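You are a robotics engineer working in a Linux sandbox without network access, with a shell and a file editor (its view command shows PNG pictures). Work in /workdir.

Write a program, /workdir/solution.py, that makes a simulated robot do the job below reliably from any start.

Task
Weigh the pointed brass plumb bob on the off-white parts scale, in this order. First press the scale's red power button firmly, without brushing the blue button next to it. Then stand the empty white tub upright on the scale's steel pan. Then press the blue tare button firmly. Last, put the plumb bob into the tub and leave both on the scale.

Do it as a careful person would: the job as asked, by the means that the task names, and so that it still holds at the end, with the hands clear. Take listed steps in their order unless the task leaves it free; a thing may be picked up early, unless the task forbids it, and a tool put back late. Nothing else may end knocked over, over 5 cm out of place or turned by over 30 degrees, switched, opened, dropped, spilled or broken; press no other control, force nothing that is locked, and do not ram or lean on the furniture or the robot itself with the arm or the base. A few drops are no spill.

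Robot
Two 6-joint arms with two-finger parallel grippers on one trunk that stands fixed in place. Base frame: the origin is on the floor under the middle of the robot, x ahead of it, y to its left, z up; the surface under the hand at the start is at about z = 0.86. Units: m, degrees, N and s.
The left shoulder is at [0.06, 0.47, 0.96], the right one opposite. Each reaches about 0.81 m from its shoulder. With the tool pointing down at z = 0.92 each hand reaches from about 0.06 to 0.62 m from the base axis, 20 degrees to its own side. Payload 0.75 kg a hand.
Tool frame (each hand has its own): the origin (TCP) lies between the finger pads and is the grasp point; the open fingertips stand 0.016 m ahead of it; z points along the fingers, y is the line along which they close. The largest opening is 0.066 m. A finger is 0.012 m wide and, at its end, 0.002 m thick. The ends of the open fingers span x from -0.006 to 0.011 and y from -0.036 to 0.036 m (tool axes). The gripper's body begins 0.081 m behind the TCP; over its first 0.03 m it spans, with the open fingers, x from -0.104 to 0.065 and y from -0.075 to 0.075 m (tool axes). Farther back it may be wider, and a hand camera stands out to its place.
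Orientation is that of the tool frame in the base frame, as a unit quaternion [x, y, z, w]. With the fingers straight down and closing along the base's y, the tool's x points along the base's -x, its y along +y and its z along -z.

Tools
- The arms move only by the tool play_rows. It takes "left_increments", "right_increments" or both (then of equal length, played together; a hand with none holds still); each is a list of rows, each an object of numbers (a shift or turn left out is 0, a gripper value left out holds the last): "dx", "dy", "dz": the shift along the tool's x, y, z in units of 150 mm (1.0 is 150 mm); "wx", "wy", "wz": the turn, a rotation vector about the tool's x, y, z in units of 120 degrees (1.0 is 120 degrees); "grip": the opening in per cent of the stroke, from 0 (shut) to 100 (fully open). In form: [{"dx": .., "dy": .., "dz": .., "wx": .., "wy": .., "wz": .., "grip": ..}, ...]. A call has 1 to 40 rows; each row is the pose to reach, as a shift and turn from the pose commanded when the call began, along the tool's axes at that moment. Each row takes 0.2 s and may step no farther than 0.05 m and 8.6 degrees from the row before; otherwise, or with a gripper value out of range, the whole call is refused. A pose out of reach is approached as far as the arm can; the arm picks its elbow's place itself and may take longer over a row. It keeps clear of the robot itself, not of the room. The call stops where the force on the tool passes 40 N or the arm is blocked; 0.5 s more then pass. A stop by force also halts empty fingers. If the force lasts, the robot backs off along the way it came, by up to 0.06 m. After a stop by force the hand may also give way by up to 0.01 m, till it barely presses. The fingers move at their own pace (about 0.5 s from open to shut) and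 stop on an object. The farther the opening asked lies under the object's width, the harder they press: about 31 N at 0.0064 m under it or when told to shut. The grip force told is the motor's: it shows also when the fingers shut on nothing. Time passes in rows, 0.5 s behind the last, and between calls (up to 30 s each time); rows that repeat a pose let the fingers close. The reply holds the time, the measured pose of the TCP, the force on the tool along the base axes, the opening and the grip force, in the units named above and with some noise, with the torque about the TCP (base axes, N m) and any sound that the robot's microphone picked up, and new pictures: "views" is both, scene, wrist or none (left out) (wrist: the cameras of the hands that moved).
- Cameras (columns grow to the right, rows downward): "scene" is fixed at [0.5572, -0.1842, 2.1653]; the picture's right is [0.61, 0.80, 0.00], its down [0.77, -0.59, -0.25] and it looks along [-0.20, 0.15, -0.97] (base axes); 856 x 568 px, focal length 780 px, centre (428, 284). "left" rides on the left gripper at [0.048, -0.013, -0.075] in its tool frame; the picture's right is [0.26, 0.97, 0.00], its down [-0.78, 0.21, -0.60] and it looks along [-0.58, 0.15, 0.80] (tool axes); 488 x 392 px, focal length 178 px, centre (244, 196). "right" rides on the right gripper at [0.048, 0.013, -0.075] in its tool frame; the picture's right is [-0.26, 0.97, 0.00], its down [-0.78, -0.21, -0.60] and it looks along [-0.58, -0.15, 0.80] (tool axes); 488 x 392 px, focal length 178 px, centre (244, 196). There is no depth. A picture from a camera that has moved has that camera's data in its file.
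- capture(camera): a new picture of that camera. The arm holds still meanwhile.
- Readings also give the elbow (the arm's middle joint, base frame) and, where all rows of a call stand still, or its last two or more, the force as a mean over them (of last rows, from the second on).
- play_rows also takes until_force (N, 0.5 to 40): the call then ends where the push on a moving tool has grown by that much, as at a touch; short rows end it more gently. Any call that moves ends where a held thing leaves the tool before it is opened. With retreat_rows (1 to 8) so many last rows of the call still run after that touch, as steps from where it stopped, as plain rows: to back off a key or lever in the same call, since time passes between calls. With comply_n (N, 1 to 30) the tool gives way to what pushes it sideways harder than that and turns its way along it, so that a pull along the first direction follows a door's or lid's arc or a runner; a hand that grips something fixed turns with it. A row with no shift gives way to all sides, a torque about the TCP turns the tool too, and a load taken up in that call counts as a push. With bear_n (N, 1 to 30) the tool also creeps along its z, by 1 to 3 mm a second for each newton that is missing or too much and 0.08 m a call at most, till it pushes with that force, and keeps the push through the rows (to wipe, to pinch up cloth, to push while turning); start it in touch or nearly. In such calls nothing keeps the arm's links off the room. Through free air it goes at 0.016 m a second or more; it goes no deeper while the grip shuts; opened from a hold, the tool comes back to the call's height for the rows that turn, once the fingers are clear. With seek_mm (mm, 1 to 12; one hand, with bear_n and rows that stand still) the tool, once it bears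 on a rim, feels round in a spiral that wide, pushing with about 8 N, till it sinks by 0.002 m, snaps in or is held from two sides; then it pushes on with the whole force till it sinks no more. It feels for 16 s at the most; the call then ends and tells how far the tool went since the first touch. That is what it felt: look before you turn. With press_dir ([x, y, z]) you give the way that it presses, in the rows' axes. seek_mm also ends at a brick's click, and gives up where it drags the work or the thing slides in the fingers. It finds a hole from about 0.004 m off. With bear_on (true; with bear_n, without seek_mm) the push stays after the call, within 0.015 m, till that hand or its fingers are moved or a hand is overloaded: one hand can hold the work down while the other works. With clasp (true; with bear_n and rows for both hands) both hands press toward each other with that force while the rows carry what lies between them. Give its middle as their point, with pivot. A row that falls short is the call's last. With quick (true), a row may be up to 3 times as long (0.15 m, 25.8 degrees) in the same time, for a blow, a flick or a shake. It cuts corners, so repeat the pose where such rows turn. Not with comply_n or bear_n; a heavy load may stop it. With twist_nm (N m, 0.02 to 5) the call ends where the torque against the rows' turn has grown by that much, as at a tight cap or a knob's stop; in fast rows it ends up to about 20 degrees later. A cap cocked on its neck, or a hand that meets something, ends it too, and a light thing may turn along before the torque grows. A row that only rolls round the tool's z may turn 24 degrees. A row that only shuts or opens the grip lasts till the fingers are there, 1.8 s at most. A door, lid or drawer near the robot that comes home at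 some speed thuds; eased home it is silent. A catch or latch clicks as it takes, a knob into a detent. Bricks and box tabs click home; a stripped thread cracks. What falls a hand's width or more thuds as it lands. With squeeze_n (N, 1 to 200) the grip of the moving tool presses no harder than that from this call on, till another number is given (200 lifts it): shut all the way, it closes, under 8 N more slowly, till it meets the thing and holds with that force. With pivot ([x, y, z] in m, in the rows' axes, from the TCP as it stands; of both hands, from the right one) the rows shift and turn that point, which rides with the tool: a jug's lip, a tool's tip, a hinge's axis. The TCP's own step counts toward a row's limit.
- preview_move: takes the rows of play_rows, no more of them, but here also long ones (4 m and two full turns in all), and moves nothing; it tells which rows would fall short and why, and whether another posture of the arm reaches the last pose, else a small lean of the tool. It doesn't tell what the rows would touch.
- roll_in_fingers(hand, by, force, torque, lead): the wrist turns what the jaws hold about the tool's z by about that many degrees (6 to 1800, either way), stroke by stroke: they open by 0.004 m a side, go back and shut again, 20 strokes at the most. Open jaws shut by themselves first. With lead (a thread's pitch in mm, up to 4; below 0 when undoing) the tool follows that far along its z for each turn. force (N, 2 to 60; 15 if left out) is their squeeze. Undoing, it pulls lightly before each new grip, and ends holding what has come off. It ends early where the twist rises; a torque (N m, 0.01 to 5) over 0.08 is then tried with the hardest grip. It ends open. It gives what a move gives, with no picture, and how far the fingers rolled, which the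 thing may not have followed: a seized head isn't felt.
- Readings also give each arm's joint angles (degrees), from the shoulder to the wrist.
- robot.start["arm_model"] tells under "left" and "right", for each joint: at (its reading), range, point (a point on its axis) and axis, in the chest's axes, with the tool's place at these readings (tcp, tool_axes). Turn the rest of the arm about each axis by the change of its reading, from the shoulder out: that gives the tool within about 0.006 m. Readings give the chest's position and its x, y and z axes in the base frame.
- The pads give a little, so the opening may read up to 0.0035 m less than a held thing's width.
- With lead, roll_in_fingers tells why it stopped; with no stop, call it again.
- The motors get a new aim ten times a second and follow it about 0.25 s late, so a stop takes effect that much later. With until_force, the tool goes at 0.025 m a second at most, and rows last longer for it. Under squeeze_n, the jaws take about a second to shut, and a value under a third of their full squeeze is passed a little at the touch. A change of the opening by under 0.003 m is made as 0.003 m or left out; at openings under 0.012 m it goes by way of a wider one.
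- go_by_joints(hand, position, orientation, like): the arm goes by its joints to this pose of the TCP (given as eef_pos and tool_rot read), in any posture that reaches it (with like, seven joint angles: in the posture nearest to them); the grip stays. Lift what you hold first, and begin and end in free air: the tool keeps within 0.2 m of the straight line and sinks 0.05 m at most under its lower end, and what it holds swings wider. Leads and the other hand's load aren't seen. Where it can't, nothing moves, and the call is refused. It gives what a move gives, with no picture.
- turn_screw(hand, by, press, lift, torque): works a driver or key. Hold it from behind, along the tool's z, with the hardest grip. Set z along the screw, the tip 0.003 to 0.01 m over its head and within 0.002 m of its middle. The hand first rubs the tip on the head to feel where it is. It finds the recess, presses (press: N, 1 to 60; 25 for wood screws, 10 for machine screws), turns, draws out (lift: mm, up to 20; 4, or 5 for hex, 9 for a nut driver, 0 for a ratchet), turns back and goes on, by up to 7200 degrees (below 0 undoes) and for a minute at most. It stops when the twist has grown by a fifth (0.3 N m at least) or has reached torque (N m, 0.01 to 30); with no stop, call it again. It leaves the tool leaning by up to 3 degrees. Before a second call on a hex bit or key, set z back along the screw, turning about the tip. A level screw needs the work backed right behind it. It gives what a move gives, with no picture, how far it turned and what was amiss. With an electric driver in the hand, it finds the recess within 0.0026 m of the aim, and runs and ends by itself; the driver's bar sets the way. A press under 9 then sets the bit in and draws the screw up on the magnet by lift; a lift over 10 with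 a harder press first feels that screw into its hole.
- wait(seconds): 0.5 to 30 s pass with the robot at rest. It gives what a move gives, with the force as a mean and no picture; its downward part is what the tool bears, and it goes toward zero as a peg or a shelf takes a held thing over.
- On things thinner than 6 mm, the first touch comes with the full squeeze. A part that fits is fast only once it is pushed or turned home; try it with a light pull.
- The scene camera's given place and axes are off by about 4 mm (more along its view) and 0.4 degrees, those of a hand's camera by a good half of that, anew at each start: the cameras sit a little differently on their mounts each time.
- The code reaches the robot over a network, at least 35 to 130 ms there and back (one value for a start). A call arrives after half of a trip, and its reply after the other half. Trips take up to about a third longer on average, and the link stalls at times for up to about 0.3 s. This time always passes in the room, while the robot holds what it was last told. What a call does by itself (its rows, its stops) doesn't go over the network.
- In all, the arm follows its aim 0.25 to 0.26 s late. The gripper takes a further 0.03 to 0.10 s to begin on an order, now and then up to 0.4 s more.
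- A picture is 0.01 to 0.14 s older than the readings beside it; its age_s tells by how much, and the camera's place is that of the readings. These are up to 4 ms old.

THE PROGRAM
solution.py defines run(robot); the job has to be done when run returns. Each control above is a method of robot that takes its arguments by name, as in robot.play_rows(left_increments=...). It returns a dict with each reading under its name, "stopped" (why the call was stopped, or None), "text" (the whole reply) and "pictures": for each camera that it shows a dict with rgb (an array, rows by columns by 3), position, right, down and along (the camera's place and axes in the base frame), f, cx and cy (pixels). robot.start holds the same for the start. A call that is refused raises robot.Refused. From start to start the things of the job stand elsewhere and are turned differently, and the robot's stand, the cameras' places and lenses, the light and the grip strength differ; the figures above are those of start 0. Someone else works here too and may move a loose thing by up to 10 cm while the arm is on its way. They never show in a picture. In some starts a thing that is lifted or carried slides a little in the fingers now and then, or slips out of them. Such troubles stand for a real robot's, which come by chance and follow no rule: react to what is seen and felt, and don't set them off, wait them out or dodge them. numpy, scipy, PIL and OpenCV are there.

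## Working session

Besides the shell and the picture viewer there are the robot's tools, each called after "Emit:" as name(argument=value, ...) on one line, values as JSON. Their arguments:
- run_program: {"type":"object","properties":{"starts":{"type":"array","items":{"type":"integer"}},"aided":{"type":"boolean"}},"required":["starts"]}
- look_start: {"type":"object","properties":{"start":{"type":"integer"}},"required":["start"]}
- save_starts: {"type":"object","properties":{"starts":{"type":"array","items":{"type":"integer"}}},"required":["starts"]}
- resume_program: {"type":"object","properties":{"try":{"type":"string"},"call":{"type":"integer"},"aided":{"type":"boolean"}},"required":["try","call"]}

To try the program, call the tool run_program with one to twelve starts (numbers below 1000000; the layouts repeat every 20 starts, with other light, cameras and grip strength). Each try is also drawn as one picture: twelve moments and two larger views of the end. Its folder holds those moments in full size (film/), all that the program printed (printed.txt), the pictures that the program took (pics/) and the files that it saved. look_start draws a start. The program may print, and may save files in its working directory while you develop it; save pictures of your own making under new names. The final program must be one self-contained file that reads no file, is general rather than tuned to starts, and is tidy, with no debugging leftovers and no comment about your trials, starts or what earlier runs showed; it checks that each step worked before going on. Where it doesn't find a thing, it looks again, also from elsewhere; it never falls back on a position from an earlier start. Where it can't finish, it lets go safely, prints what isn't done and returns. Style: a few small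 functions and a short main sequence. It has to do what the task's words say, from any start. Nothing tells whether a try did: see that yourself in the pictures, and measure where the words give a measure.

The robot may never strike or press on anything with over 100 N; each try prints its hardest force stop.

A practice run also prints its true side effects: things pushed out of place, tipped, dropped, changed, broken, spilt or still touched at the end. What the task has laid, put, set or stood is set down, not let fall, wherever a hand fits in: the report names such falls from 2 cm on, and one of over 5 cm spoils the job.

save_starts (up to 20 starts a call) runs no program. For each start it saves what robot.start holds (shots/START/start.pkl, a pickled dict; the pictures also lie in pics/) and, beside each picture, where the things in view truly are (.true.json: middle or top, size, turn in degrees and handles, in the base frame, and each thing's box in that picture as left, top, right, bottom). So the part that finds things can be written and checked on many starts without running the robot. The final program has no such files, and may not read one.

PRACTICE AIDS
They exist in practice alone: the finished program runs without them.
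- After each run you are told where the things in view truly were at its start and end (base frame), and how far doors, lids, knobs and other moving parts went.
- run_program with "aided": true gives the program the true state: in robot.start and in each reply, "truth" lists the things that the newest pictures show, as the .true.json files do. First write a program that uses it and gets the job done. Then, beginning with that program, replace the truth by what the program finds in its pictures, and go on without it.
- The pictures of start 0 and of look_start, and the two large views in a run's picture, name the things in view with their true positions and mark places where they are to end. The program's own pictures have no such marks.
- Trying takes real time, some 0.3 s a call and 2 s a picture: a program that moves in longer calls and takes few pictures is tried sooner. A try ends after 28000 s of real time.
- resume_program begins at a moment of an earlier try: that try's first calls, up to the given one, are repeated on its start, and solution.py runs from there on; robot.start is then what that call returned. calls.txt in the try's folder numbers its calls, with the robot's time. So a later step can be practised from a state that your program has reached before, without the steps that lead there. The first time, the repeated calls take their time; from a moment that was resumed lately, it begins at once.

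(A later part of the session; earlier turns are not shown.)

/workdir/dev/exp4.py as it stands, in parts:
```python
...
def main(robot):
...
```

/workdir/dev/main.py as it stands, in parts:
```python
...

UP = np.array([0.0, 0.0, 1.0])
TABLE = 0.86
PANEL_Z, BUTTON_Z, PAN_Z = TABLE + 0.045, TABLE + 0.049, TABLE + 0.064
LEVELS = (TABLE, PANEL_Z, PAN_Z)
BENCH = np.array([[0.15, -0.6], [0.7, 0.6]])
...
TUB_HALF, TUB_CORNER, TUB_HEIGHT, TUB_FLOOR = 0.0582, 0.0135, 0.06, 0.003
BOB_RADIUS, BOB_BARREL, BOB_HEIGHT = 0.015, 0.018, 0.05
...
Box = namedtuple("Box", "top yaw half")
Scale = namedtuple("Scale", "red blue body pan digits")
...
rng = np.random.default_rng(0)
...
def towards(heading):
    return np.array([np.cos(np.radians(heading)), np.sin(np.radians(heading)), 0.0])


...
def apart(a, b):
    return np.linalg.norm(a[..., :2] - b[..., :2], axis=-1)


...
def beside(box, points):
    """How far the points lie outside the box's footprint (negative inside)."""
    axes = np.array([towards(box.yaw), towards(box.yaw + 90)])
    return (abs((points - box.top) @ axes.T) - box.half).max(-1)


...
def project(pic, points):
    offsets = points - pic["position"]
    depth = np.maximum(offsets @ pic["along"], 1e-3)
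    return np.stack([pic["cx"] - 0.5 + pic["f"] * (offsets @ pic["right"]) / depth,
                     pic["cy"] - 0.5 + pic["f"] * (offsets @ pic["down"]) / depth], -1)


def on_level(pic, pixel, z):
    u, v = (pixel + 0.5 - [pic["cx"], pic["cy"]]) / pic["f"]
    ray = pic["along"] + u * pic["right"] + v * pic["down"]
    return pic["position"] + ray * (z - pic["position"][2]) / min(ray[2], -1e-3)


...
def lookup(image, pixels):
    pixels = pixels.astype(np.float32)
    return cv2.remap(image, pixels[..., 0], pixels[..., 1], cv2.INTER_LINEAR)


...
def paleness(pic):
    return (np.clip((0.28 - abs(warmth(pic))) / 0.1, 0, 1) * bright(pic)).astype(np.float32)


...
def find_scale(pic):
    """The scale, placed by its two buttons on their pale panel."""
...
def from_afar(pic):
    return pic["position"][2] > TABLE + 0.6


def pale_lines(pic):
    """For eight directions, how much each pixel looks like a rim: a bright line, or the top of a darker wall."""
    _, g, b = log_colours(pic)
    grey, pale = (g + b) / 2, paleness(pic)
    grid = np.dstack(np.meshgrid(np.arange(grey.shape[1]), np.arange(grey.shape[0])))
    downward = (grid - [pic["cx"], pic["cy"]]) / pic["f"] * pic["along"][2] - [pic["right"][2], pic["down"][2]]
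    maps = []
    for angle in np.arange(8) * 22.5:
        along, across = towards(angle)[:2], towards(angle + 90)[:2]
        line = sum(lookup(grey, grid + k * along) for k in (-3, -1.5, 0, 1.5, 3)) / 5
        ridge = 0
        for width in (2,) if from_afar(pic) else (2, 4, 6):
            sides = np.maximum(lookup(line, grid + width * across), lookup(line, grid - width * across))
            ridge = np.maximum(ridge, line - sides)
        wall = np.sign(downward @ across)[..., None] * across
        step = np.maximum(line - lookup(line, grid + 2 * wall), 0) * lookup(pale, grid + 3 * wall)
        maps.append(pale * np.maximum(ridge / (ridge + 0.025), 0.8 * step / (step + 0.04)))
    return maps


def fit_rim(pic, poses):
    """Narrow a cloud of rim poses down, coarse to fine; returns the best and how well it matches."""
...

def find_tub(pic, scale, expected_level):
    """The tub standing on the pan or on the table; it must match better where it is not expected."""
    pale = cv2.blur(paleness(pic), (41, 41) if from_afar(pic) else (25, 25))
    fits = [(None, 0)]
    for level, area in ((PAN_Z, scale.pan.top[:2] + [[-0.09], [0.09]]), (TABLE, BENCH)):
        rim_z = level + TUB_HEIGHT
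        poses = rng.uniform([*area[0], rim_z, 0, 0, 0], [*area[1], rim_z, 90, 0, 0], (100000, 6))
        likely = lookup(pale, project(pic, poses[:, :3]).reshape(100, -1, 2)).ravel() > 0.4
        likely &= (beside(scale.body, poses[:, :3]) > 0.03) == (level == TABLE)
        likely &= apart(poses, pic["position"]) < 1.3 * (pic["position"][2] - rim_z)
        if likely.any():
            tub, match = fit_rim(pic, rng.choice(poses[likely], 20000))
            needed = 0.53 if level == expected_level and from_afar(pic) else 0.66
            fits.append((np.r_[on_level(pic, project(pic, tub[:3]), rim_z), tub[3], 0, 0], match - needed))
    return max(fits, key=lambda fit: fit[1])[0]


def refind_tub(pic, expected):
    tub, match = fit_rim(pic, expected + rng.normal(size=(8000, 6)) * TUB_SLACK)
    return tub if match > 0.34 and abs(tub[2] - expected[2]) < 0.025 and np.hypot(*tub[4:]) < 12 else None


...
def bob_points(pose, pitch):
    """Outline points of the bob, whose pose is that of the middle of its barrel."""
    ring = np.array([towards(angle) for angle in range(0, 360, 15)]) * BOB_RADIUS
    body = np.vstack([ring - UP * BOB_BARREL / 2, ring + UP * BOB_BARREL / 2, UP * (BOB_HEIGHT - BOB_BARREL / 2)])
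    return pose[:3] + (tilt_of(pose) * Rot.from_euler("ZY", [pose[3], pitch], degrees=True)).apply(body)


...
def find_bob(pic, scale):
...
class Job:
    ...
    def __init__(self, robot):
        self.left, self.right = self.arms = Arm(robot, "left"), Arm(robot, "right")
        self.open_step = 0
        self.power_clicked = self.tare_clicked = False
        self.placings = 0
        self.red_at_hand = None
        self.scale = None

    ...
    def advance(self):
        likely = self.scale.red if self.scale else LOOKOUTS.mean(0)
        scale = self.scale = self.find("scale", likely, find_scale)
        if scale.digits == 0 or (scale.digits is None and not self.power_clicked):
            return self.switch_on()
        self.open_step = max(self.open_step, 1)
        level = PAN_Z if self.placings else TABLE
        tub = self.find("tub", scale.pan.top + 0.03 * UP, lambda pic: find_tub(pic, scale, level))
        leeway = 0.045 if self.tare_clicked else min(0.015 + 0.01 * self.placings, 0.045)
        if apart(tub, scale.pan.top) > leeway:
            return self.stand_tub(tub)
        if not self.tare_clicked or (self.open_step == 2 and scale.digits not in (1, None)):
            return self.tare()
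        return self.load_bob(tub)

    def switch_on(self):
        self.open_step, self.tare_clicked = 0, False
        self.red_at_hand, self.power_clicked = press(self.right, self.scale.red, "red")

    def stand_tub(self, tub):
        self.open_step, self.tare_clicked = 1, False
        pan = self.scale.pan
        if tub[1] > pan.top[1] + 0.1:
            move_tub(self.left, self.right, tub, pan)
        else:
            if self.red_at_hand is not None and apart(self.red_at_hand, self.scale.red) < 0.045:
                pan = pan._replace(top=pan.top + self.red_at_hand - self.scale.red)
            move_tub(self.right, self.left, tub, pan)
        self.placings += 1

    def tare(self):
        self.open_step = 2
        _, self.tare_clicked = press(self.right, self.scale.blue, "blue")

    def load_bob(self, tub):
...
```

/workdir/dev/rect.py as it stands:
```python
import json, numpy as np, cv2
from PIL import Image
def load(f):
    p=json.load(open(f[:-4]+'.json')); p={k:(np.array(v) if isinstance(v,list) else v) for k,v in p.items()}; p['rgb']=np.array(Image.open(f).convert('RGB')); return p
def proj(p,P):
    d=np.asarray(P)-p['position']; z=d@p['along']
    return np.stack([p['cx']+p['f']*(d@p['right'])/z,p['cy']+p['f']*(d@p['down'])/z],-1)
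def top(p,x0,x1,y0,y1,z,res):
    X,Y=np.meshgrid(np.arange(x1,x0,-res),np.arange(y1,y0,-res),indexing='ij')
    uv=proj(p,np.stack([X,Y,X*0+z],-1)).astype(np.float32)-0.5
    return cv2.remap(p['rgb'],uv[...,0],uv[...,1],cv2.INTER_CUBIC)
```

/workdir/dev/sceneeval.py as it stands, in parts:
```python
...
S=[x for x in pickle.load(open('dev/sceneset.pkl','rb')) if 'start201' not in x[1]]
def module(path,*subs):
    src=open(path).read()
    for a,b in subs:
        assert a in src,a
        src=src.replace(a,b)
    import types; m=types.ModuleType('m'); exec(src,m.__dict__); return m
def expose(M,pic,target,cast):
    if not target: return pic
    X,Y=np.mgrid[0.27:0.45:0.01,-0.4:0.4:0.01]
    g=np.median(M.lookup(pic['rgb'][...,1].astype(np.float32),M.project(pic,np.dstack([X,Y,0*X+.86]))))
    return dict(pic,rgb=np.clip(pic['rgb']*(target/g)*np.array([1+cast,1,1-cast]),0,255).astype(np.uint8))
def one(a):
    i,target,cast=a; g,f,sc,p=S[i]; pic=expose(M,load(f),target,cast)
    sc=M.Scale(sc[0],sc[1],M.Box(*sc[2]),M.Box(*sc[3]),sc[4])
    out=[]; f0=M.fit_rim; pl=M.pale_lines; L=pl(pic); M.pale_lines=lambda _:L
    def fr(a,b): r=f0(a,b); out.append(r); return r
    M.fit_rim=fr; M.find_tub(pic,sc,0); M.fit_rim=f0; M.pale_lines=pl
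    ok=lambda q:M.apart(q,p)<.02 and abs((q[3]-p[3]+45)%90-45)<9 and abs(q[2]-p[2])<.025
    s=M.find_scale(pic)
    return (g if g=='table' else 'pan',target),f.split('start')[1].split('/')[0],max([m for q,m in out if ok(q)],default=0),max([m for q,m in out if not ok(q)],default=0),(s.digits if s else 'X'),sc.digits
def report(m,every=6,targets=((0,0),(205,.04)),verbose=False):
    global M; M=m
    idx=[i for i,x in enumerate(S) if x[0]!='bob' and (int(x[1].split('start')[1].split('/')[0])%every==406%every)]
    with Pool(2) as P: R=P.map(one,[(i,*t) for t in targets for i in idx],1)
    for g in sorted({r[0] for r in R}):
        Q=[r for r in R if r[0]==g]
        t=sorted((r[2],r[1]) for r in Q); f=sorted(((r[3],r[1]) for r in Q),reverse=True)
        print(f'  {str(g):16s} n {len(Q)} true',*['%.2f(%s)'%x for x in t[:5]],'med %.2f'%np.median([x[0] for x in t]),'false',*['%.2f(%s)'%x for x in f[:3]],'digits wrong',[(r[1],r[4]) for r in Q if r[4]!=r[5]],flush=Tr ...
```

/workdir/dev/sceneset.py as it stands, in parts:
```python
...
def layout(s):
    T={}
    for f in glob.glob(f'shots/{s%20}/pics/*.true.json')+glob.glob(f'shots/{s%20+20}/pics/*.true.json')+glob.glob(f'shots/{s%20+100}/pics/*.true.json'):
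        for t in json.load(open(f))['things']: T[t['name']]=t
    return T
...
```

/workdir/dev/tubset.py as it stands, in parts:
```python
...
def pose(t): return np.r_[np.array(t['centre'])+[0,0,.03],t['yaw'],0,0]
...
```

```bash
cd /workdir && python3 - <<'E'
s=open('dev/main.py').read()
a=s.index('def find_tub(pic'); b=s.index('def refind_tub')
new='''def standing_out(pic, places):
    """For a tub at each of these places, how much paler its inside is than the table around it."""
    pale = paleness(pic)
    inner, middle, outer = (lookup(pale, project(pic, places[:, None] + radius * CIRCLE)).mean(1)
                            for radius in (0.02, 0.045, 0.11))
    return (inner + middle) / 2 - outer


def find_tub(pic, scale, expected_level):
    """The tub standing on the pan or on the table; it must match better where it is not expected."""
    fits = [(None, 0)]
    for level in (PAN_Z, TABLE):
        rim_z = level + TUB_HEIGHT
        places = rng.uniform([*BENCH[0], rim_z], [*BENCH[1], rim_z], (30000, 3))
        likely = apart(places, pic["position"]) < 1.3 * (pic["position"][2] - rim_z)
        if level == TABLE:
            likely &= (beside(scale.body, places) > 0.03) & (standing_out(pic, places) > 0.5)
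        else:
            likely &= beside(scale.pan, places) < -0.01
        if likely.any():
            turns = rng.uniform(0, [90, 0, 0], (12000, 3))
            tub, match = fit_rim(pic, np.c_[rng.choice(places[likely], len(turns)), turns])
            if level == TABLE:
                match += 0.4 * (standing_out(pic, tub[None, :3])[0] - 0.9)
            needed = 0.53 if level == expected_level and from_afar(pic) else 0.66
            fits.append((np.r_[on_level(pic, project(pic, tub[:3]), rim_z), tub[3], 0, 0], match - needed))
    return max(fits, key=lambda fit: fit[1])[0]


'''
s=s[:a]+new+s[b:]
s=s.replace('''        maps.append(pale * np.maximum(ridge / (ridge + 0.025), 0.8 * step / (step + 0.04)))
''','''        edge = np.maximum(line - lookup(line, grid - 2 * wall), 0) * from_afar(pic)
        maps.append(pale * np.max([ridge / (ridge + 0.025), 0.8 * step / (step + 0.04), 0.8 * edge / (edge + 0.08)], 0))
''')
s=s.replace('''UP = np.array([0.0, 0.0, 1.0])
''','''UP = np.array([0.0, 0.0, 1.0])
CIRCLE = np.array([(np.cos(angle), np.sin(angle), 0) for angle in np.radians(range(0, 360, 15))])
''')
s=s.replace('''    ring = np.array([towards(angle) for angle in range(0, 360, 15)]) * BOB_RADIUS
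''','''    ring = CIRCLE * BOB_RADIUS
''')
open('dev/main.py','w').write(s)
# evaluation: record the merit that find_tub uses
e=open('dev/sceneeval.py').read()
e=e.replace("def fr(a,b): r=f0(a,b); out.append(r); return r","""def fr(a,b):
        r=f0(a,b); k=0.4*(M.standing_out(a,r[0][None,:3])[0]-.9) if hasattr(M,'standing_out') and b[0,2]<.95 else 0
        out.append((r[0],r[1]+k)); return r""")
e=e.replace("max([m for q,m in out if not ok(q)],default=0),(s.digits if s else 'X'),sc.digits","max([m for q,m in out if not ok(q) and q[2]>.95],default=0),(s.digits if s else 'X'),sc.digits,max([m for q,m in out if not ok(q) and q[2]<.95],default=0)")
e=e.replace("'false',*['%.2f(%s)'%x for x in f[:3]],","'| false pan',*['%.2f(%s)'%x for x in f[:2]],'table',*['%.2f(%s)'%x for x in sorted(((r[6],r[1]) for r in Q),reverse=True)[:2]],")
open('dev/sceneeval.py','w').write(e)
E
cat > dev/t.py <<'E'
import sys; sys.path.insert(0,'dev')
from sceneeval import *
print('new'); report(module('dev/main.py'))
print('blue'); report(module('dev/main.py',("grey, pale = (g + b) / 2, paleness(pic)","grey, pale = (b if from_afar(pic) else (g+b)/2), paleness(pic)")))
print('soft'); report(module('dev/main.py',("0.8 * edge / (edge + 0.08)","0.9 * edge / (edge + 0.05)")))
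E
time python3 dev/t.py
```

```text
new
  ('pan', 0)       n 15 true 0.59(406) 0.65(262) 0.71(202) 0.74(340) 0.75(214) med 0.79 | false pan 0.00(46) 0.00(406) table 0.36(202) 0.34(400) digits wrong []
  ('pan', 205)     n 15 true 0.00(202) 0.58(262) 0.58(406) 0.59(214) 0.60(400) med 0.68 | false pan 0.21(202) 0.00(46) table 0.51(40) 0.47(220) digits wrong []
  ('table', 0)     n 15 true 0.60(406) 0.75(340) 0.77(244) 0.83(322) 0.84(214) med 0.86 | false pan 0.45(268) 0.44(322) table 0.00(46) 0.00(406) digits wrong []
  ('table', 205)   n 15 true 0.00(406) 0.57(316) 0.60(340) 0.67(322) 0.70(208) med 0.74 | false pan 0.45(268) 0.44(40) table 0.30(406) 0.00(46) digits wrong []
blue
  ('pan', 0)       n 15 true 0.63(406) 0.65(262) 0.72(202) 0.74(340) 0.76(46) med 0.79 | false pan 0.00(46) 0.00(406) table 0.37(406) 0.37(202) digits wrong []
  ('pan', 205)     n 15 true 0.00(202) 0.58(262) 0.63(406) 0.64(208) 0.65(214) med 0.70 | false pan 0.24(202) 0.00(46) table 0.52(40) 0.48(220) digits wrong []
  ('table', 0)     n 15 true 0.65(406) 0.77(340) 0.77(244) 0.84(322) 0.84(214) med 0.87 | false pan 0.45(268) 0.44(322) table 0.00(46) 0.00(406) digits wrong []
  ('table', 205)   n 15 true 0.49(406) 0.63(340) 0.66(316) 0.71(322) 0.73(208) med 0.77 | false pan 0.45(268) 0.44(40) table 0.00(46) 0.00(406) digits wrong []
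soft
  ('pan', 0)       n 15 true 0.66(262) 0.71(406) 0.72(202) 0.76(46) 0.78(214) med 0.82 | false pan 0.00(46) 0.00(406) table 0.41(202) 0.40(400) digits wrong []
  ('pan', 205)     n 15 true 0.00(202) 0.00(262) 0.63(400) 0.66(208) 0.67(214) med 0.70 | false pan 0.60(262) 0.28(202) table 0.53(40) 0.50(220) digits wrong []
  ('table', 0)     n 15 true 0.69(406) 0.79(244) 0.84(340) 0.86(322) 0.87(250) med 0.88 | false pan 0.50(322) 0.49(316) table 0.00(46) 0.00(406) digits wrong []
  ('table', 205)   n 15 true 0.00(406) 0.67(316) 0.72(340) 0.75(322) 0.76(214) med 0.78 | false pan 0.49(322) 0.46(268) table 0.35(406) 0.00(46) digits wrong []
real	2m3.170s
user	3m56.850s
sys	0m4.293s
```

```bash
cd /workdir && python3 - <<'E'
s=open('dev/main.py').read()
s=s.replace("grey, pale = (g + b) / 2, paleness(pic)","grey, pale = b if from_afar(pic) else (g + b) / 2, paleness(pic)")
s=s.replace('''    """For eight directions, how much each pixel looks like a rim: a bright line, or the top of a darker wall."""''','''    """For eight directions, how much each pixel looks like a rim: a bright line, a wall's top or a pale edge."""''')
open('dev/main.py','w').write(s)
E
cat > dev/t.py <<'E'
import sys; sys.path.insert(0,'dev')
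from sceneeval import *
m=module('dev/main.py')
report(m,1,((0,0),))
report(m,3,((195,-.06),(200,.06),(95,0)))
E
time python3 dev/t.py
```

```text
  ('pan', 0)       n 90 true 0.63(406) 0.65(262) 0.69(236) 0.69(211) 0.71(253) med 0.81 | false pan 0.00(56) 0.00(53) table 0.49(261) 0.48(314) digits wrong []
  ('table', 0)     n 90 true 0.00(237) 0.65(406) 0.68(404) 0.69(261) 0.72(205) med 0.85 | false pan 0.46(317) 0.46(246) table 0.87(237) 0.00(56) digits wrong []
  ('pan', 95)      n 30 true 0.64(406) 0.65(262) 0.69(211) 0.71(253) 0.72(202) med 0.79 | false pan 0.00(49) 0.00(46) table 0.44(253) 0.41(265) digits wrong []
  ('pan', 195)     n 30 true 0.00(262) 0.60(214) 0.61(400) 0.61(409) 0.63(406) med 0.69 | false pan 0.55(262) 0.00(49) table 0.44(40) 0.43(253) digits wrong []
  ('pan', 200)     n 30 true 0.00(202) 0.59(262) 0.63(253) 0.64(406) 0.64(208) med 0.73 | false pan 0.25(202) 0.00(49) table 0.52(40) 0.52(265) digits wrong []
  ('table', 95)    n 30 true 0.67(406) 0.72(205) 0.74(259) 0.76(49) 0.76(229) med 0.87 | false pan 0.45(49) 0.45(268) table 0.00(49) 0.00(46) digits wrong []
  ('table', 195)   n 30 true 0.56(217) 0.60(340) 0.63(205) 0.64(259) 0.65(229) med 0.77 | false pan 0.45(49) 0.44(268) table 0.00(49) 0.00(46) digits wrong []
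  ('table', 200)   n 30 true 0.49(406) 0.58(217) 0.61(403) 0.66(340) 0.69(316) med 0.80 | false pan 0.46(49) 0.45(268) table 0.00(49) 0.00(46) digits wrong []
real	4m29.537s
user	8m39.919s
sys	0m9.793s
```

```bash
cd /workdir && diff dev/main_v5.py dev/main.py; cat > dev/t.py <<'E'
import sys,glob; sys.path.insert(0,'dev')
from sceneeval import *
import sceneset
np.set_printoptions(precision=3,suppress=True,linewidth=200)
M=module('dev/main.py')
for g,f,sc,p in S:
    if g=='table' and 'start237' in f:
        sc=M.Scale(sc[0],sc[1],M.Box(*sc[2]),M.Box(*sc[3]),sc[4]); print('237 true',p[:4],'found',M.find_tub(load(f),sc,M.TABLE)[:4],'pan seen at',sc.pan.top, 'true',sceneset.layout(237)['scale']['top'])
fr=M.fit_rim; out=[]
def f(pic,poses):
    r=fr(pic,poses); k=0.4*(M.standing_out(pic,r[0][None,:3])[0]-.9) if poses[0,2]<.95 else 0
    out.append(f'{r[0][:4]} {r[1]+k:.2f}'); return r
M.fit_rim=f
d='runs/026_start406/pics/'
s=M.find_scale(load(d+'024_scene.png'))
for n in '029_right 031_right 038_left 044_right 051_left 053_left 056_left 062_right 082_right 088_left 091_left 097_right 103_right 118_right 121_right 156_right 186_right 209_right 253_right 255_right 272_right'.split():
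    out.clear(); r=M.find_tub(load(d+n+'.png'),s,M.PAN_Z); print(n,r is not None and r[:3],*out)
def hand(d):
    L=sceneset.layout(int(d[6:])); pan=np.array(L['scale']['top']); t=np.array(L['weighing tub']['centre'])
    sc=M.Scale(None,None,M.Box(pan+[-.035,0,-.019],0,(.14,.11)),M.Box(pan,0,(.095,.1)),0); res=[]
    for side in ('right','left'):
        r=M.find_tub(load(f'{d}/pics/000_{side}.png'),sc,M.TABLE)
        res.append(side+(' none' if r is None else ' ok' if M.apart(r,t)<.05 else f' FALSE {d} {r[:3]} {t}'))
    return res
import collections
with Pool(2) as P: print(collections.Counter(sum(P.map(hand,sorted(glob.glob('shots/*'))),[])))
E
time python3 dev/t.py
```

```text
15a16
> CIRCLE = np.array([(np.cos(angle), np.sin(angle), 0) for angle in np.radians(range(0, 360, 15))])
199c200
<     """For eight directions, how much each pixel looks like a rim: a bright line, or the top of a darker wall."""
---
>     """For eight directions, how much each pixel looks like a rim: a bright line, a wall's top or a pale edge."""
201c202
<     grey, pale = (g + b) / 2, paleness(pic)
---
>     grey, pale = b if from_afar(pic) else (g + b) / 2, paleness(pic)
214c215,216
<         maps.append(pale * np.maximum(ridge / (ridge + 0.025), 0.8 * step / (step + 0.04)))
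---
>         edge = np.maximum(line - lookup(line, grid - 2 * wall), 0) * from_afar(pic)
>         maps.append(pale * np.max([ridge / (ridge + 0.025), 0.8 * step / (step + 0.04), 0.8 * edge / (edge + 0.08)], 0))
242a245,252
> def standing_out(pic, places):
>     """For a tub at each of these places, how much paler its inside is than the table around it."""
>     pale = paleness(pic)
>     inner, middle, outer = (lookup(pale, project(pic, places[:, None] + radius * CIRCLE)).mean(1)
>                             for radius in (0.02, 0.045, 0.11))
>     return (inner + middle) / 2 - outer
> 
> 
245d254
<     pale = cv2.blur(paleness(pic), (41, 41) if from_afar(pic) else (25, 25))
247c256
<     for level, area in ((PAN_Z, scale.pan.top[:2] + [[-0.09], [0.09]]), (TABLE, BENCH)):
---
>     for level in (PAN_Z, TABLE):
249,252c258,263
<         poses = rng.uniform([*area[0], rim_z, 0, 0, 0], [*area[1], rim_z, 90, 0, 0], (100000, 6))
<         likely = lookup(pale, project(pic, poses[:, :3]).reshape(100, -1, 2)).ravel() > 0.4
<         likely &= (beside(scale.body, poses[:, :3]) > 0.03) == (level == TABLE)
<         likely &= apart(poses, pic["position"]) < 1.3 * (pic["position"][2] - rim_z)
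---
>         places = rng.uniform([*BENCH[0], rim_z], [*BENCH[1], rim_z], (30000, 3))
>         likely = apart(places, pic["position"]) < 1.3 * (pic["position"][2] - rim_z)
>         if level == TABLE:
>             likely &= (beside(scale.body, places) > 0.03) & (standing_out(pic, places) > 0.5)
>         else:
>             likely &= beside(scale.pan, places) < -0.01
254c265,268
<             tub, match = fit_rim(pic, rng.choice(poses[likely], 20000))
---
>             turns = rng.uniform(0, [90, 0, 0], (12000, 3))
>             tub, match = fit_rim(pic, np.c_[rng.choice(places[likely], len(turns)), turns])
>             if level == TABLE:
>                 match += 0.4 * (standing_out(pic, tub[None, :3])[0] - 0.9)
269c283
<     ring = np.array([towards(angle) for angle in range(0, 360, 15)]) * BOB_RADIUS
---
>     ring = CIRCLE * BOB_RADIUS
237 true [   0.36    -0.172    0.92  -141.   ] found [ 0.36  -0.195  0.92  39.179] pan seen at [0.385 0.028 0.924] true [0.385, 0.05, 0.924]
029_right False [ 0.421 -0.06   0.983  0.295] 0.42 [0.553 0.201 0.919 1.829] 0.17
031_right False [ 0.503 -0.086  0.984 79.951] 0.30 [ 0.608 -0.473  0.921 29.073] 0.23
038_left False [ 0.394  0.09   0.984 13.437] 0.24 [ 0.242  0.08   0.916 75.262] 0.28
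044_right False [ 0.37  -0.301  0.916  8.622] 0.65
051_left False [ 0.544  0.311  0.92  89.247] 0.10
053_left False [ 0.689  0.472  0.92  22.553] 0.05
056_left False [ 0.386  0.041  0.981 86.612] 0.42 [ 0.364 -0.272  0.92  12.399] 0.45
062_right False [ 0.558 -0.517  0.919 87.755] 0.53
082_right False [ 0.422 -0.059  0.982 88.118] 0.42 [0.554 0.2   0.918 1.564] 0.17
088_left False [ 0.44   0.051  0.982 85.423] 0.35 [ 0.608  0.089  0.917 83.874] 0.12
091_left False [ 0.384  0.039  0.98  86.289] 0.40 [ 0.36  -0.27   0.92  11.054] 0.53
097_right False [ 0.37  -0.301  0.917  8.677] 0.64
103_right [ 0.371 -0.303  0.92 ] [ 0.372 -0.303  0.917  8.501] 0.78
118_right False [ 0.421 -0.061  0.984 90.498] 0.41 [ 0.553  0.202  0.919 88.073] 0.17
121_right [ 0.328 -0.264  0.92 ] [ 0.39  -0.1    0.986 87.892] 0.41 [ 0.329 -0.264  0.919 10.849] 0.82
156_right [ 0.424 -0.024  0.984] [ 0.427 -0.022  0.978 10.897] 0.73 [ 0.579 -0.082  0.92  75.825] 0.11
186_right [ 0.423 -0.024  0.984] [ 0.426 -0.021  0.977 16.497] 0.69 [0.553 0.207 0.919 2.554] 0.17
209_right [ 0.424 -0.022  0.984] [ 0.426 -0.02   0.979 16.442] 0.71 [0.553 0.205 0.919 1.855] 0.17
253_right False [ 0.423 -0.022  0.977 15.433] 0.51 [ 0.554  0.204  0.917 91.764] 0.20
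255_right False [ 0.557 -0.517  0.919 87.082] 0.47
272_right [ 0.421 -0.023  0.984] [ 0.423 -0.021  0.977 15.952] 0.71 [0.552 0.204 0.92  2.567] 0.15
Counter({'left none': 100, 'right ok': 77, 'right none': 23})
real	2m24.454s
user	4m11.178s
sys	0m4.566s
```

```bash
cd /workdir && python3 - <<'E'
s=open('dev/main.py').read()
def rep(a,b):
    global s
    assert s.count(a)==1,a
    s=s.replace(a,b)
rep("from_afar(pic) else 0.66","from_afar(pic) else 0.62")
rep("self.power_clicked = self.tare_clicked = False\n        self.placings","self.power_clicked = self.tare_clicked = self.tared = False\n        self.placings")
rep('''        if not self.tare_clicked or (self.open_step == 2 and scale.digits not in (1, None)):
            return self.tare()
        return self.load_bob(tub)
''','''        self.tared = self.tared or (self.tare_clicked and scale.digits in (1, None))
        return self.load_bob(tub) if self.tared else self.tare()
''')
rep("self.open_step, self.tare_clicked = 0, False","self.open_step, self.tare_clicked, self.tared = 0, False, False")
rep("self.open_step, self.tare_clicked = 1, False","self.open_step = 1")
open('dev/main.py','w').write(s)
E
awk 'length>120' dev/main.py; cat > dev/t.py <<'E'
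import sys,glob,collections; sys.path.insert(0,'dev')
from sceneeval import *
import sceneset
np.set_printoptions(precision=3,suppress=True,linewidth=200)
M=module('dev/main.py')
def one(a):
    i,t,c=a; g,f,sc,p=S[i]; s=int(f.split('start')[1].split('/')[0]); L=sceneset.layout(s)
    sc=M.Scale(sc[0],sc[1],M.Box(*sc[2]),M.Box(*sc[3]),1 if g=='pan' else 3)
    b=M.find_bob(expose(M,load(f),t,c),sc)
    want=p if g=='bob' else np.array(L['plumb bob']['centre'])+sc.pan.top-L['scale']['top']
    return (g,t,c,'none' if b is None else 'ok' if M.apart(b.pose,want)<(.05 if g=='bob' else .025) else 'FALSE'),s,b and b.pose[:3]
jobs=[(i,*t) for t in ((0,0),(205,.05),(195,-.05)) for i,x in enumerate(S) if x[0]!='table']
with Pool(2) as P: R=P.map(one,jobs,4)
for k,n in sorted(collections.Counter(r[0] for r in R).items()): print(k,n,'' if k[3]=='ok' else [(r[1],r[2]) if k[3]=='FALSE' else r[1] for r in R if r[0]==k][:14])
E
time python3 dev/t.py
```

```text
('bob', 0, 0, 'FALSE') 1 [(200, array([0.423, 0.119, 0.94 ]))]
('bob', 0, 0, 'none') 1 [254]
('bob', 0, 0, 'ok') 86 
('bob', 195, -0.05, 'FALSE') 1 [(200, array([0.423, 0.119, 0.94 ]))]
('bob', 195, -0.05, 'none') 2 [218, 254]
('bob', 195, -0.05, 'ok') 85 
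('bob', 205, 0.05, 'FALSE') 1 [(200, array([0.422, 0.119, 0.94 ]))]
('bob', 205, 0.05, 'ok') 87 
('pan', 0, 0, 'ok') 90 
('pan', 195, -0.05, 'ok') 90 
('pan', 205, 0.05, 'ok') 90 
real	2m32.732s
user	4m58.149s
sys	0m2.502s
```

Emit:
save_starts(starts=[1020,1021,1022,1023,1024,1025,1026,1027,1028,1029,1030,1031,1032,1033,1034,1035,1036,1037,1038,1039])

```text
shots/1020: start.pkl, pics/000_scene.true.json, pics/000_right.true.json, pics/000_left.true.json
shots/1021: start.pkl, pics/000_scene.true.json, pics/000_right.true.json, pics/000_left.true.json
shots/1022: start.pkl, pics/000_scene.true.json, pics/000_right.true.json, pics/000_left.true.json
shots/1023: start.pkl, pics/000_scene.true.json, pics/000_right.true.json, pics/000_left.true.json
shots/1024: start.pkl, pics/000_scene.true.json, pics/000_right.true.json, pics/000_left.true.json
shots/1025: start.pkl, pics/000_scene.true.json, pics/000_right.true.json, pics/000_left.true.json
shots/1026: start.pkl, pics/000_scene.true.json, pics/000_right.true.json, pics/000_left.true.json
shots/1027: start.pkl, pics/000_scene.true.json, pics/000_right.true.json, pics/000_left.true.json
shots/1028: start.pkl, pics/000_scene.true.json, pics/000_right.true.json, pics/000_left.true.json
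shots/1029: start.pkl, pics/000_scene.true.json, pics/000_right.true.json, pics/000_left.true.json
shots/1030: start.pkl, pics/000_scene.true.json, pics/000_right.true.json, pics/000_left.true.json
shots/1031: start.pkl, pics/000_scene.true.json, pics/000_right.true.json, pics/000_left.true.json
shots/1032: start.pkl, pics/000_scene.true.json, pics/000_right.true.json, pics/000_left.true.json
shots/1033: start.pkl, pics/000_scene.true.json, pics/000_right.true.json, pics/000_left.true.json
shots/1034: start.pkl, pics/000_scene.true.json, pics/000_right.true.json, pics/000_left.true.json
shots/1035: start.pkl, pics/000_scene.true.json, pics/000_right.true.json, pics/000_left.true.json
shots/1036: start.pkl, pics/000_scene.true.json, pics/000_right.true.json, pics/000_left.true.json
shots/1037: start.pkl, pics/000_scene.true.json, pics/000_right.true.json, pics/000_left.true.json
shots/1038: start.pkl, pics/000_scene.true.json, pics/000_right.true.json, pics/000_left.true.json
shots/1039: start.pkl, pics/000_scene.true.json, pics/000_right.true.json, pics/000_left.true.json
```

Emit:
save_starts(starts=[1040,1041,1042,1043,1044,1045,1046,1047,1048,1049,1050,1051,1052,1053,1054,1055,1056,1057,1058,1059])

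```text
shots/1040: start.pkl, pics/000_scene.true.json, pics/000_right.true.json, pics/000_left.true.json
shots/1041: start.pkl, pics/000_scene.true.json, pics/000_right.true.json, pics/000_left.true.json
shots/1042: start.pkl, pics/000_scene.true.json, pics/000_right.true.json, pics/000_left.true.json
shots/1043: start.pkl, pics/000_scene.true.json, pics/000_right.true.json, pics/000_left.true.json
shots/1044: start.pkl, pics/000_scene.true.json, pics/000_right.true.json, pics/000_left.true.json
shots/1045: start.pkl, pics/000_scene.true.json, pics/000_right.true.json, pics/000_left.true.json
shots/1046: start.pkl, pics/000_scene.true.json, pics/000_right.true.json, pics/000_left.true.json
shots/1047: start.pkl, pics/000_scene.true.json, pics/000_right.true.json, pics/000_left.true.json
shots/1048: start.pkl, pics/000_scene.true.json, pics/000_right.true.json, pics/000_left.true.json
shots/1049: start.pkl, pics/000_scene.true.json, pics/000_right.true.json, pics/000_left.true.json
shots/1050: start.pkl, pics/000_scene.true.json, pics/000_right.true.json, pics/000_left.true.json
shots/1051: start.pkl, pics/000_scene.true.json, pics/000_right.true.json, pics/000_left.true.json
shots/1052: start.pkl, pics/000_scene.true.json, pics/000_right.true.json, pics/000_left.true.json
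shots/1053: start.pkl, pics/000_scene.true.json, pics/000_right.true.json, pics/000_left.true.json
shots/1054: start.pkl, pics/000_scene.true.json, pics/000_right.true.json, pics/000_left.true.json
shots/1055: start.pkl, pics/000_scene.true.json, pics/000_right.true.json, pics/000_left.true.json
shots/1056: start.pkl, pics/000_scene.true.json, pics/000_right.true.json, pics/000_left.true.json
shots/1057: start.pkl, pics/000_scene.true.json, pics/000_right.true.json, pics/000_left.true.json
shots/1058: start.pkl, pics/000_scene.true.json, pics/000_right.true.json, pics/000_left.true.json
shots/1059: start.pkl, pics/000_scene.true.json, pics/000_right.true.json, pics/000_left.true.json
```

Emit:
save_starts(starts=[1060,1061,1062,1063,1064,1065,1066,1067,1068,1069,1070,1071,1072,1073,1074,1075,1076,1077,1078,1079])

```text
shots/1060: start.pkl, pics/000_scene.true.json, pics/000_right.true.json, pics/000_left.true.json
shots/1061: start.pkl, pics/000_scene.true.json, pics/000_right.true.json, pics/000_left.true.json
shots/1062: start.pkl, pics/000_scene.true.json, pics/000_right.true.json, pics/000_left.true.json
shots/1063: start.pkl, pics/000_scene.true.json, pics/000_right.true.json, pics/000_left.true.json
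shots/1064: start.pkl, pics/000_scene.true.json, pics/000_right.true.json, pics/000_left.true.json
shots/1065: start.pkl, pics/000_scene.true.json, pics/000_right.true.json, pics/000_left.true.json
shots/1066: start.pkl, pics/000_scene.true.json, pics/000_right.true.json, pics/000_left.true.json
shots/1067: start.pkl, pics/000_scene.true.json, pics/000_right.true.json, pics/000_left.true.json
shots/1068: start.pkl, pics/000_scene.true.json, pics/000_right.true.json, pics/000_left.true.json
shots/1069: start.pkl, pics/000_scene.true.json, pics/000_right.true.json, pics/000_left.true.json
shots/1070: start.pkl, pics/000_scene.true.json, pics/000_right.true.json, pics/000_left.true.json
shots/1071: start.pkl, pics/000_scene.true.json, pics/000_right.true.json, pics/000_left.true.json
shots/1072: start.pkl, pics/000_scene.true.json, pics/000_right.true.json, pics/000_left.true.json
shots/1073: start.pkl, pics/000_scene.true.json, pics/000_right.true.json, pics/000_left.true.json
shots/1074: start.pkl, pics/000_scene.true.json, pics/000_right.true.json, pics/000_left.true.json
shots/1075: start.pkl, pics/000_scene.true.json, pics/000_right.true.json, pics/000_left.true.json
shots/1076: start.pkl, pics/000_scene.true.json, pics/000_right.true.json, pics/000_left.true.json
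shots/1077: start.pkl, pics/000_scene.true.json, pics/000_right.true.json, pics/000_left.true.json
shots/1078: start.pkl, pics/000_scene.true.json, pics/000_right.true.json, pics/000_left.true.json
shots/1079: start.pkl, pics/000_scene.true.json, pics/000_right.true.json, pics/000_left.true.json
```

Emit:
save_starts(starts=[1080,1081,1082,1083,1084,1085,1086,1087,1088,1089,1090,1091,1092,1093,1094,1095,1096,1097,1098,1099])

```text
shots/1080: start.pkl, pics/000_scene.true.json, pics/000_right.true.json, pics/000_left.true.json
shots/1081: start.pkl, pics/000_scene.true.json, pics/000_right.true.json, pics/000_left.true.json
shots/1082: start.pkl, pics/000_scene.true.json, pics/000_right.true.json, pics/000_left.true.json
shots/1083: start.pkl, pics/000_scene.true.json, pics/000_right.true.json, pics/000_left.true.json
shots/1084: start.pkl, pics/000_scene.true.json, pics/000_right.true.json, pics/000_left.true.json
shots/1085: start.pkl, pics/000_scene.true.json, pics/000_right.true.json, pics/000_left.true.json
shots/1086: start.pkl, pics/000_scene.true.json, pics/000_right.true.json, pics/000_left.true.json
shots/1087: start.pkl, pics/000_scene.true.json, pics/000_right.true.json, pics/000_left.true.json
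shots/1088: start.pkl, pics/000_scene.true.json, pics/000_right.true.json, pics/000_left.true.json
shots/1089: start.pkl, pics/000_scene.true.json, pics/000_right.true.json, pics/000_left.true.json
shots/1090: start.pkl, pics/000_scene.true.json, pics/000_right.true.json, pics/000_left.true.json
shots/1091: start.pkl, pics/000_scene.true.json, pics/000_right.true.json, pics/000_left.true.json
shots/1092: start.pkl, pics/000_scene.true.json, pics/000_right.true.json, pics/000_left.true.json
shots/1093: start.pkl, pics/000_scene.true.json, pics/000_right.true.json, pics/000_left.true.json
shots/1094: start.pkl, pics/000_scene.true.json, pics/000_right.true.json, pics/000_left.true.json
shots/1095: start.pkl, pics/000_scene.true.json, pics/000_right.true.json, pics/000_left.true.json
shots/1096: start.pkl, pics/000_scene.true.json, pics/000_right.true.json, pics/000_left.true.json
shots/1097: start.pkl, pics/000_scene.true.json, pics/000_right.true.json, pics/000_left.true.json
shots/1098: start.pkl, pics/000_scene.true.json, pics/000_right.true.json, pics/000_left.true.json
shots/1099: start.pkl, pics/000_scene.true.json, pics/000_right.true.json, pics/000_left.true.json
```

```bash
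cd /workdir && cat > dev/extreme.py <<'E'
import sys,glob,os; sys.path.insert(0,'dev')
import numpy as np, cv2, main as M
from rect import load
ran={d.split('start')[1] for d in glob.glob('runs/0*') if int(d[5:8])>=10}
R={}
for d in glob.glob('shots/*'):
    if d[6:] in ran: continue
    for cam in ('scene','right','left'):
        p=load(f'{d}/pics/000_{cam}.png'); X,Y=np.mgrid[0.27:0.5:0.01,-0.4:0.4:0.01]
        c=M.lookup(p['rgb'].astype(np.float32),M.project(p,np.dstack([X,Y,0*X+.86]))).reshape(-1,3); c=c[c[:,1]>55]
        m=np.median(c,0)
        for k,v in (('level',m[1]),('warm',np.log(m[0]/m[2])),('green',np.log(m[1]**2/m[0]/m[2])),('sat',(p['rgb'].min(2)>248).mean())): R.setdefault((cam,k),[]).append((round(float(v),2),int(d[6:])))
for k,v in R.items(): v.sort(); print(k,v[:3] if k[1]!='sat' else '','med',v[len(v)//2][0],v[-3:])
E
python3 dev/extreme.py
```

```text
('scene', 'level') [(112.55, 1016), (114.97, 189), (122.0, 1042)] med 159.47 [(195.61, 1010), (198.0, 35), (200.96, 1075)]
('scene', 'warm') [(0.07, 1004), (0.13, 131), (0.13, 1019)] med 0.31 [(0.5, 1034), (0.55, 1085), (0.56, 1007)]
('scene', 'green') [(-0.03, 17), (-0.02, 1007), (-0.02, 1047)] med 0.09 [(0.18, 120), (0.19, 1002), (0.19, 1082)]
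('scene', 'sat')  med 0.0 [(0.1, 1015), (0.13, 1089), (0.14, 1075)]
('right', 'level') [(110.36, 29), (115.16, 1049), (115.52, 129)] med 153.89 [(192.8, 1040), (193.95, 100), (194.67, 106)]
('right', 'warm') [(0.07, 1013), (0.09, 115), (0.11, 19)] med 0.32 [(0.5, 102), (0.5, 1002), (0.54, 11)]
('right', 'green') [(-0.06, 23), (-0.04, 19), (-0.04, 39)] med 0.08 [(0.17, 132), (0.17, 1002), (0.18, 22)]
('right', 'sat')  med 0.03 [(0.08, 1075), (0.09, 3), (0.09, 1097)]
('left', 'level') [(112.26, 101), (113.74, 29), (115.67, 1069)] med 162.12 [(203.24, 26), (209.41, 1004), (211.23, 1035)]
('left', 'warm') [(0.09, 1001), (0.1, 18), (0.11, 1056)] med 0.3 [(0.48, 1055), (0.5, 106), (0.59, 1034)]
('left', 'green') [(-0.02, 1056), (0.01, 107), (0.01, 132)] med 0.07 [(0.16, 1049), (0.16, 1059), (0.22, 1055)]
('left', 'sat')  med 0.0 [(0.08, 1079), (0.09, 1004), (0.1, 1029)]
```

```bash
cd /workdir && cp dev/main.py dev/main_v6.py && cat dev/main.py dev/wrap.py > solution.py && python3 -c "import ast;ast.parse(open('solution.py').read())"
```

```text
(no output)
```

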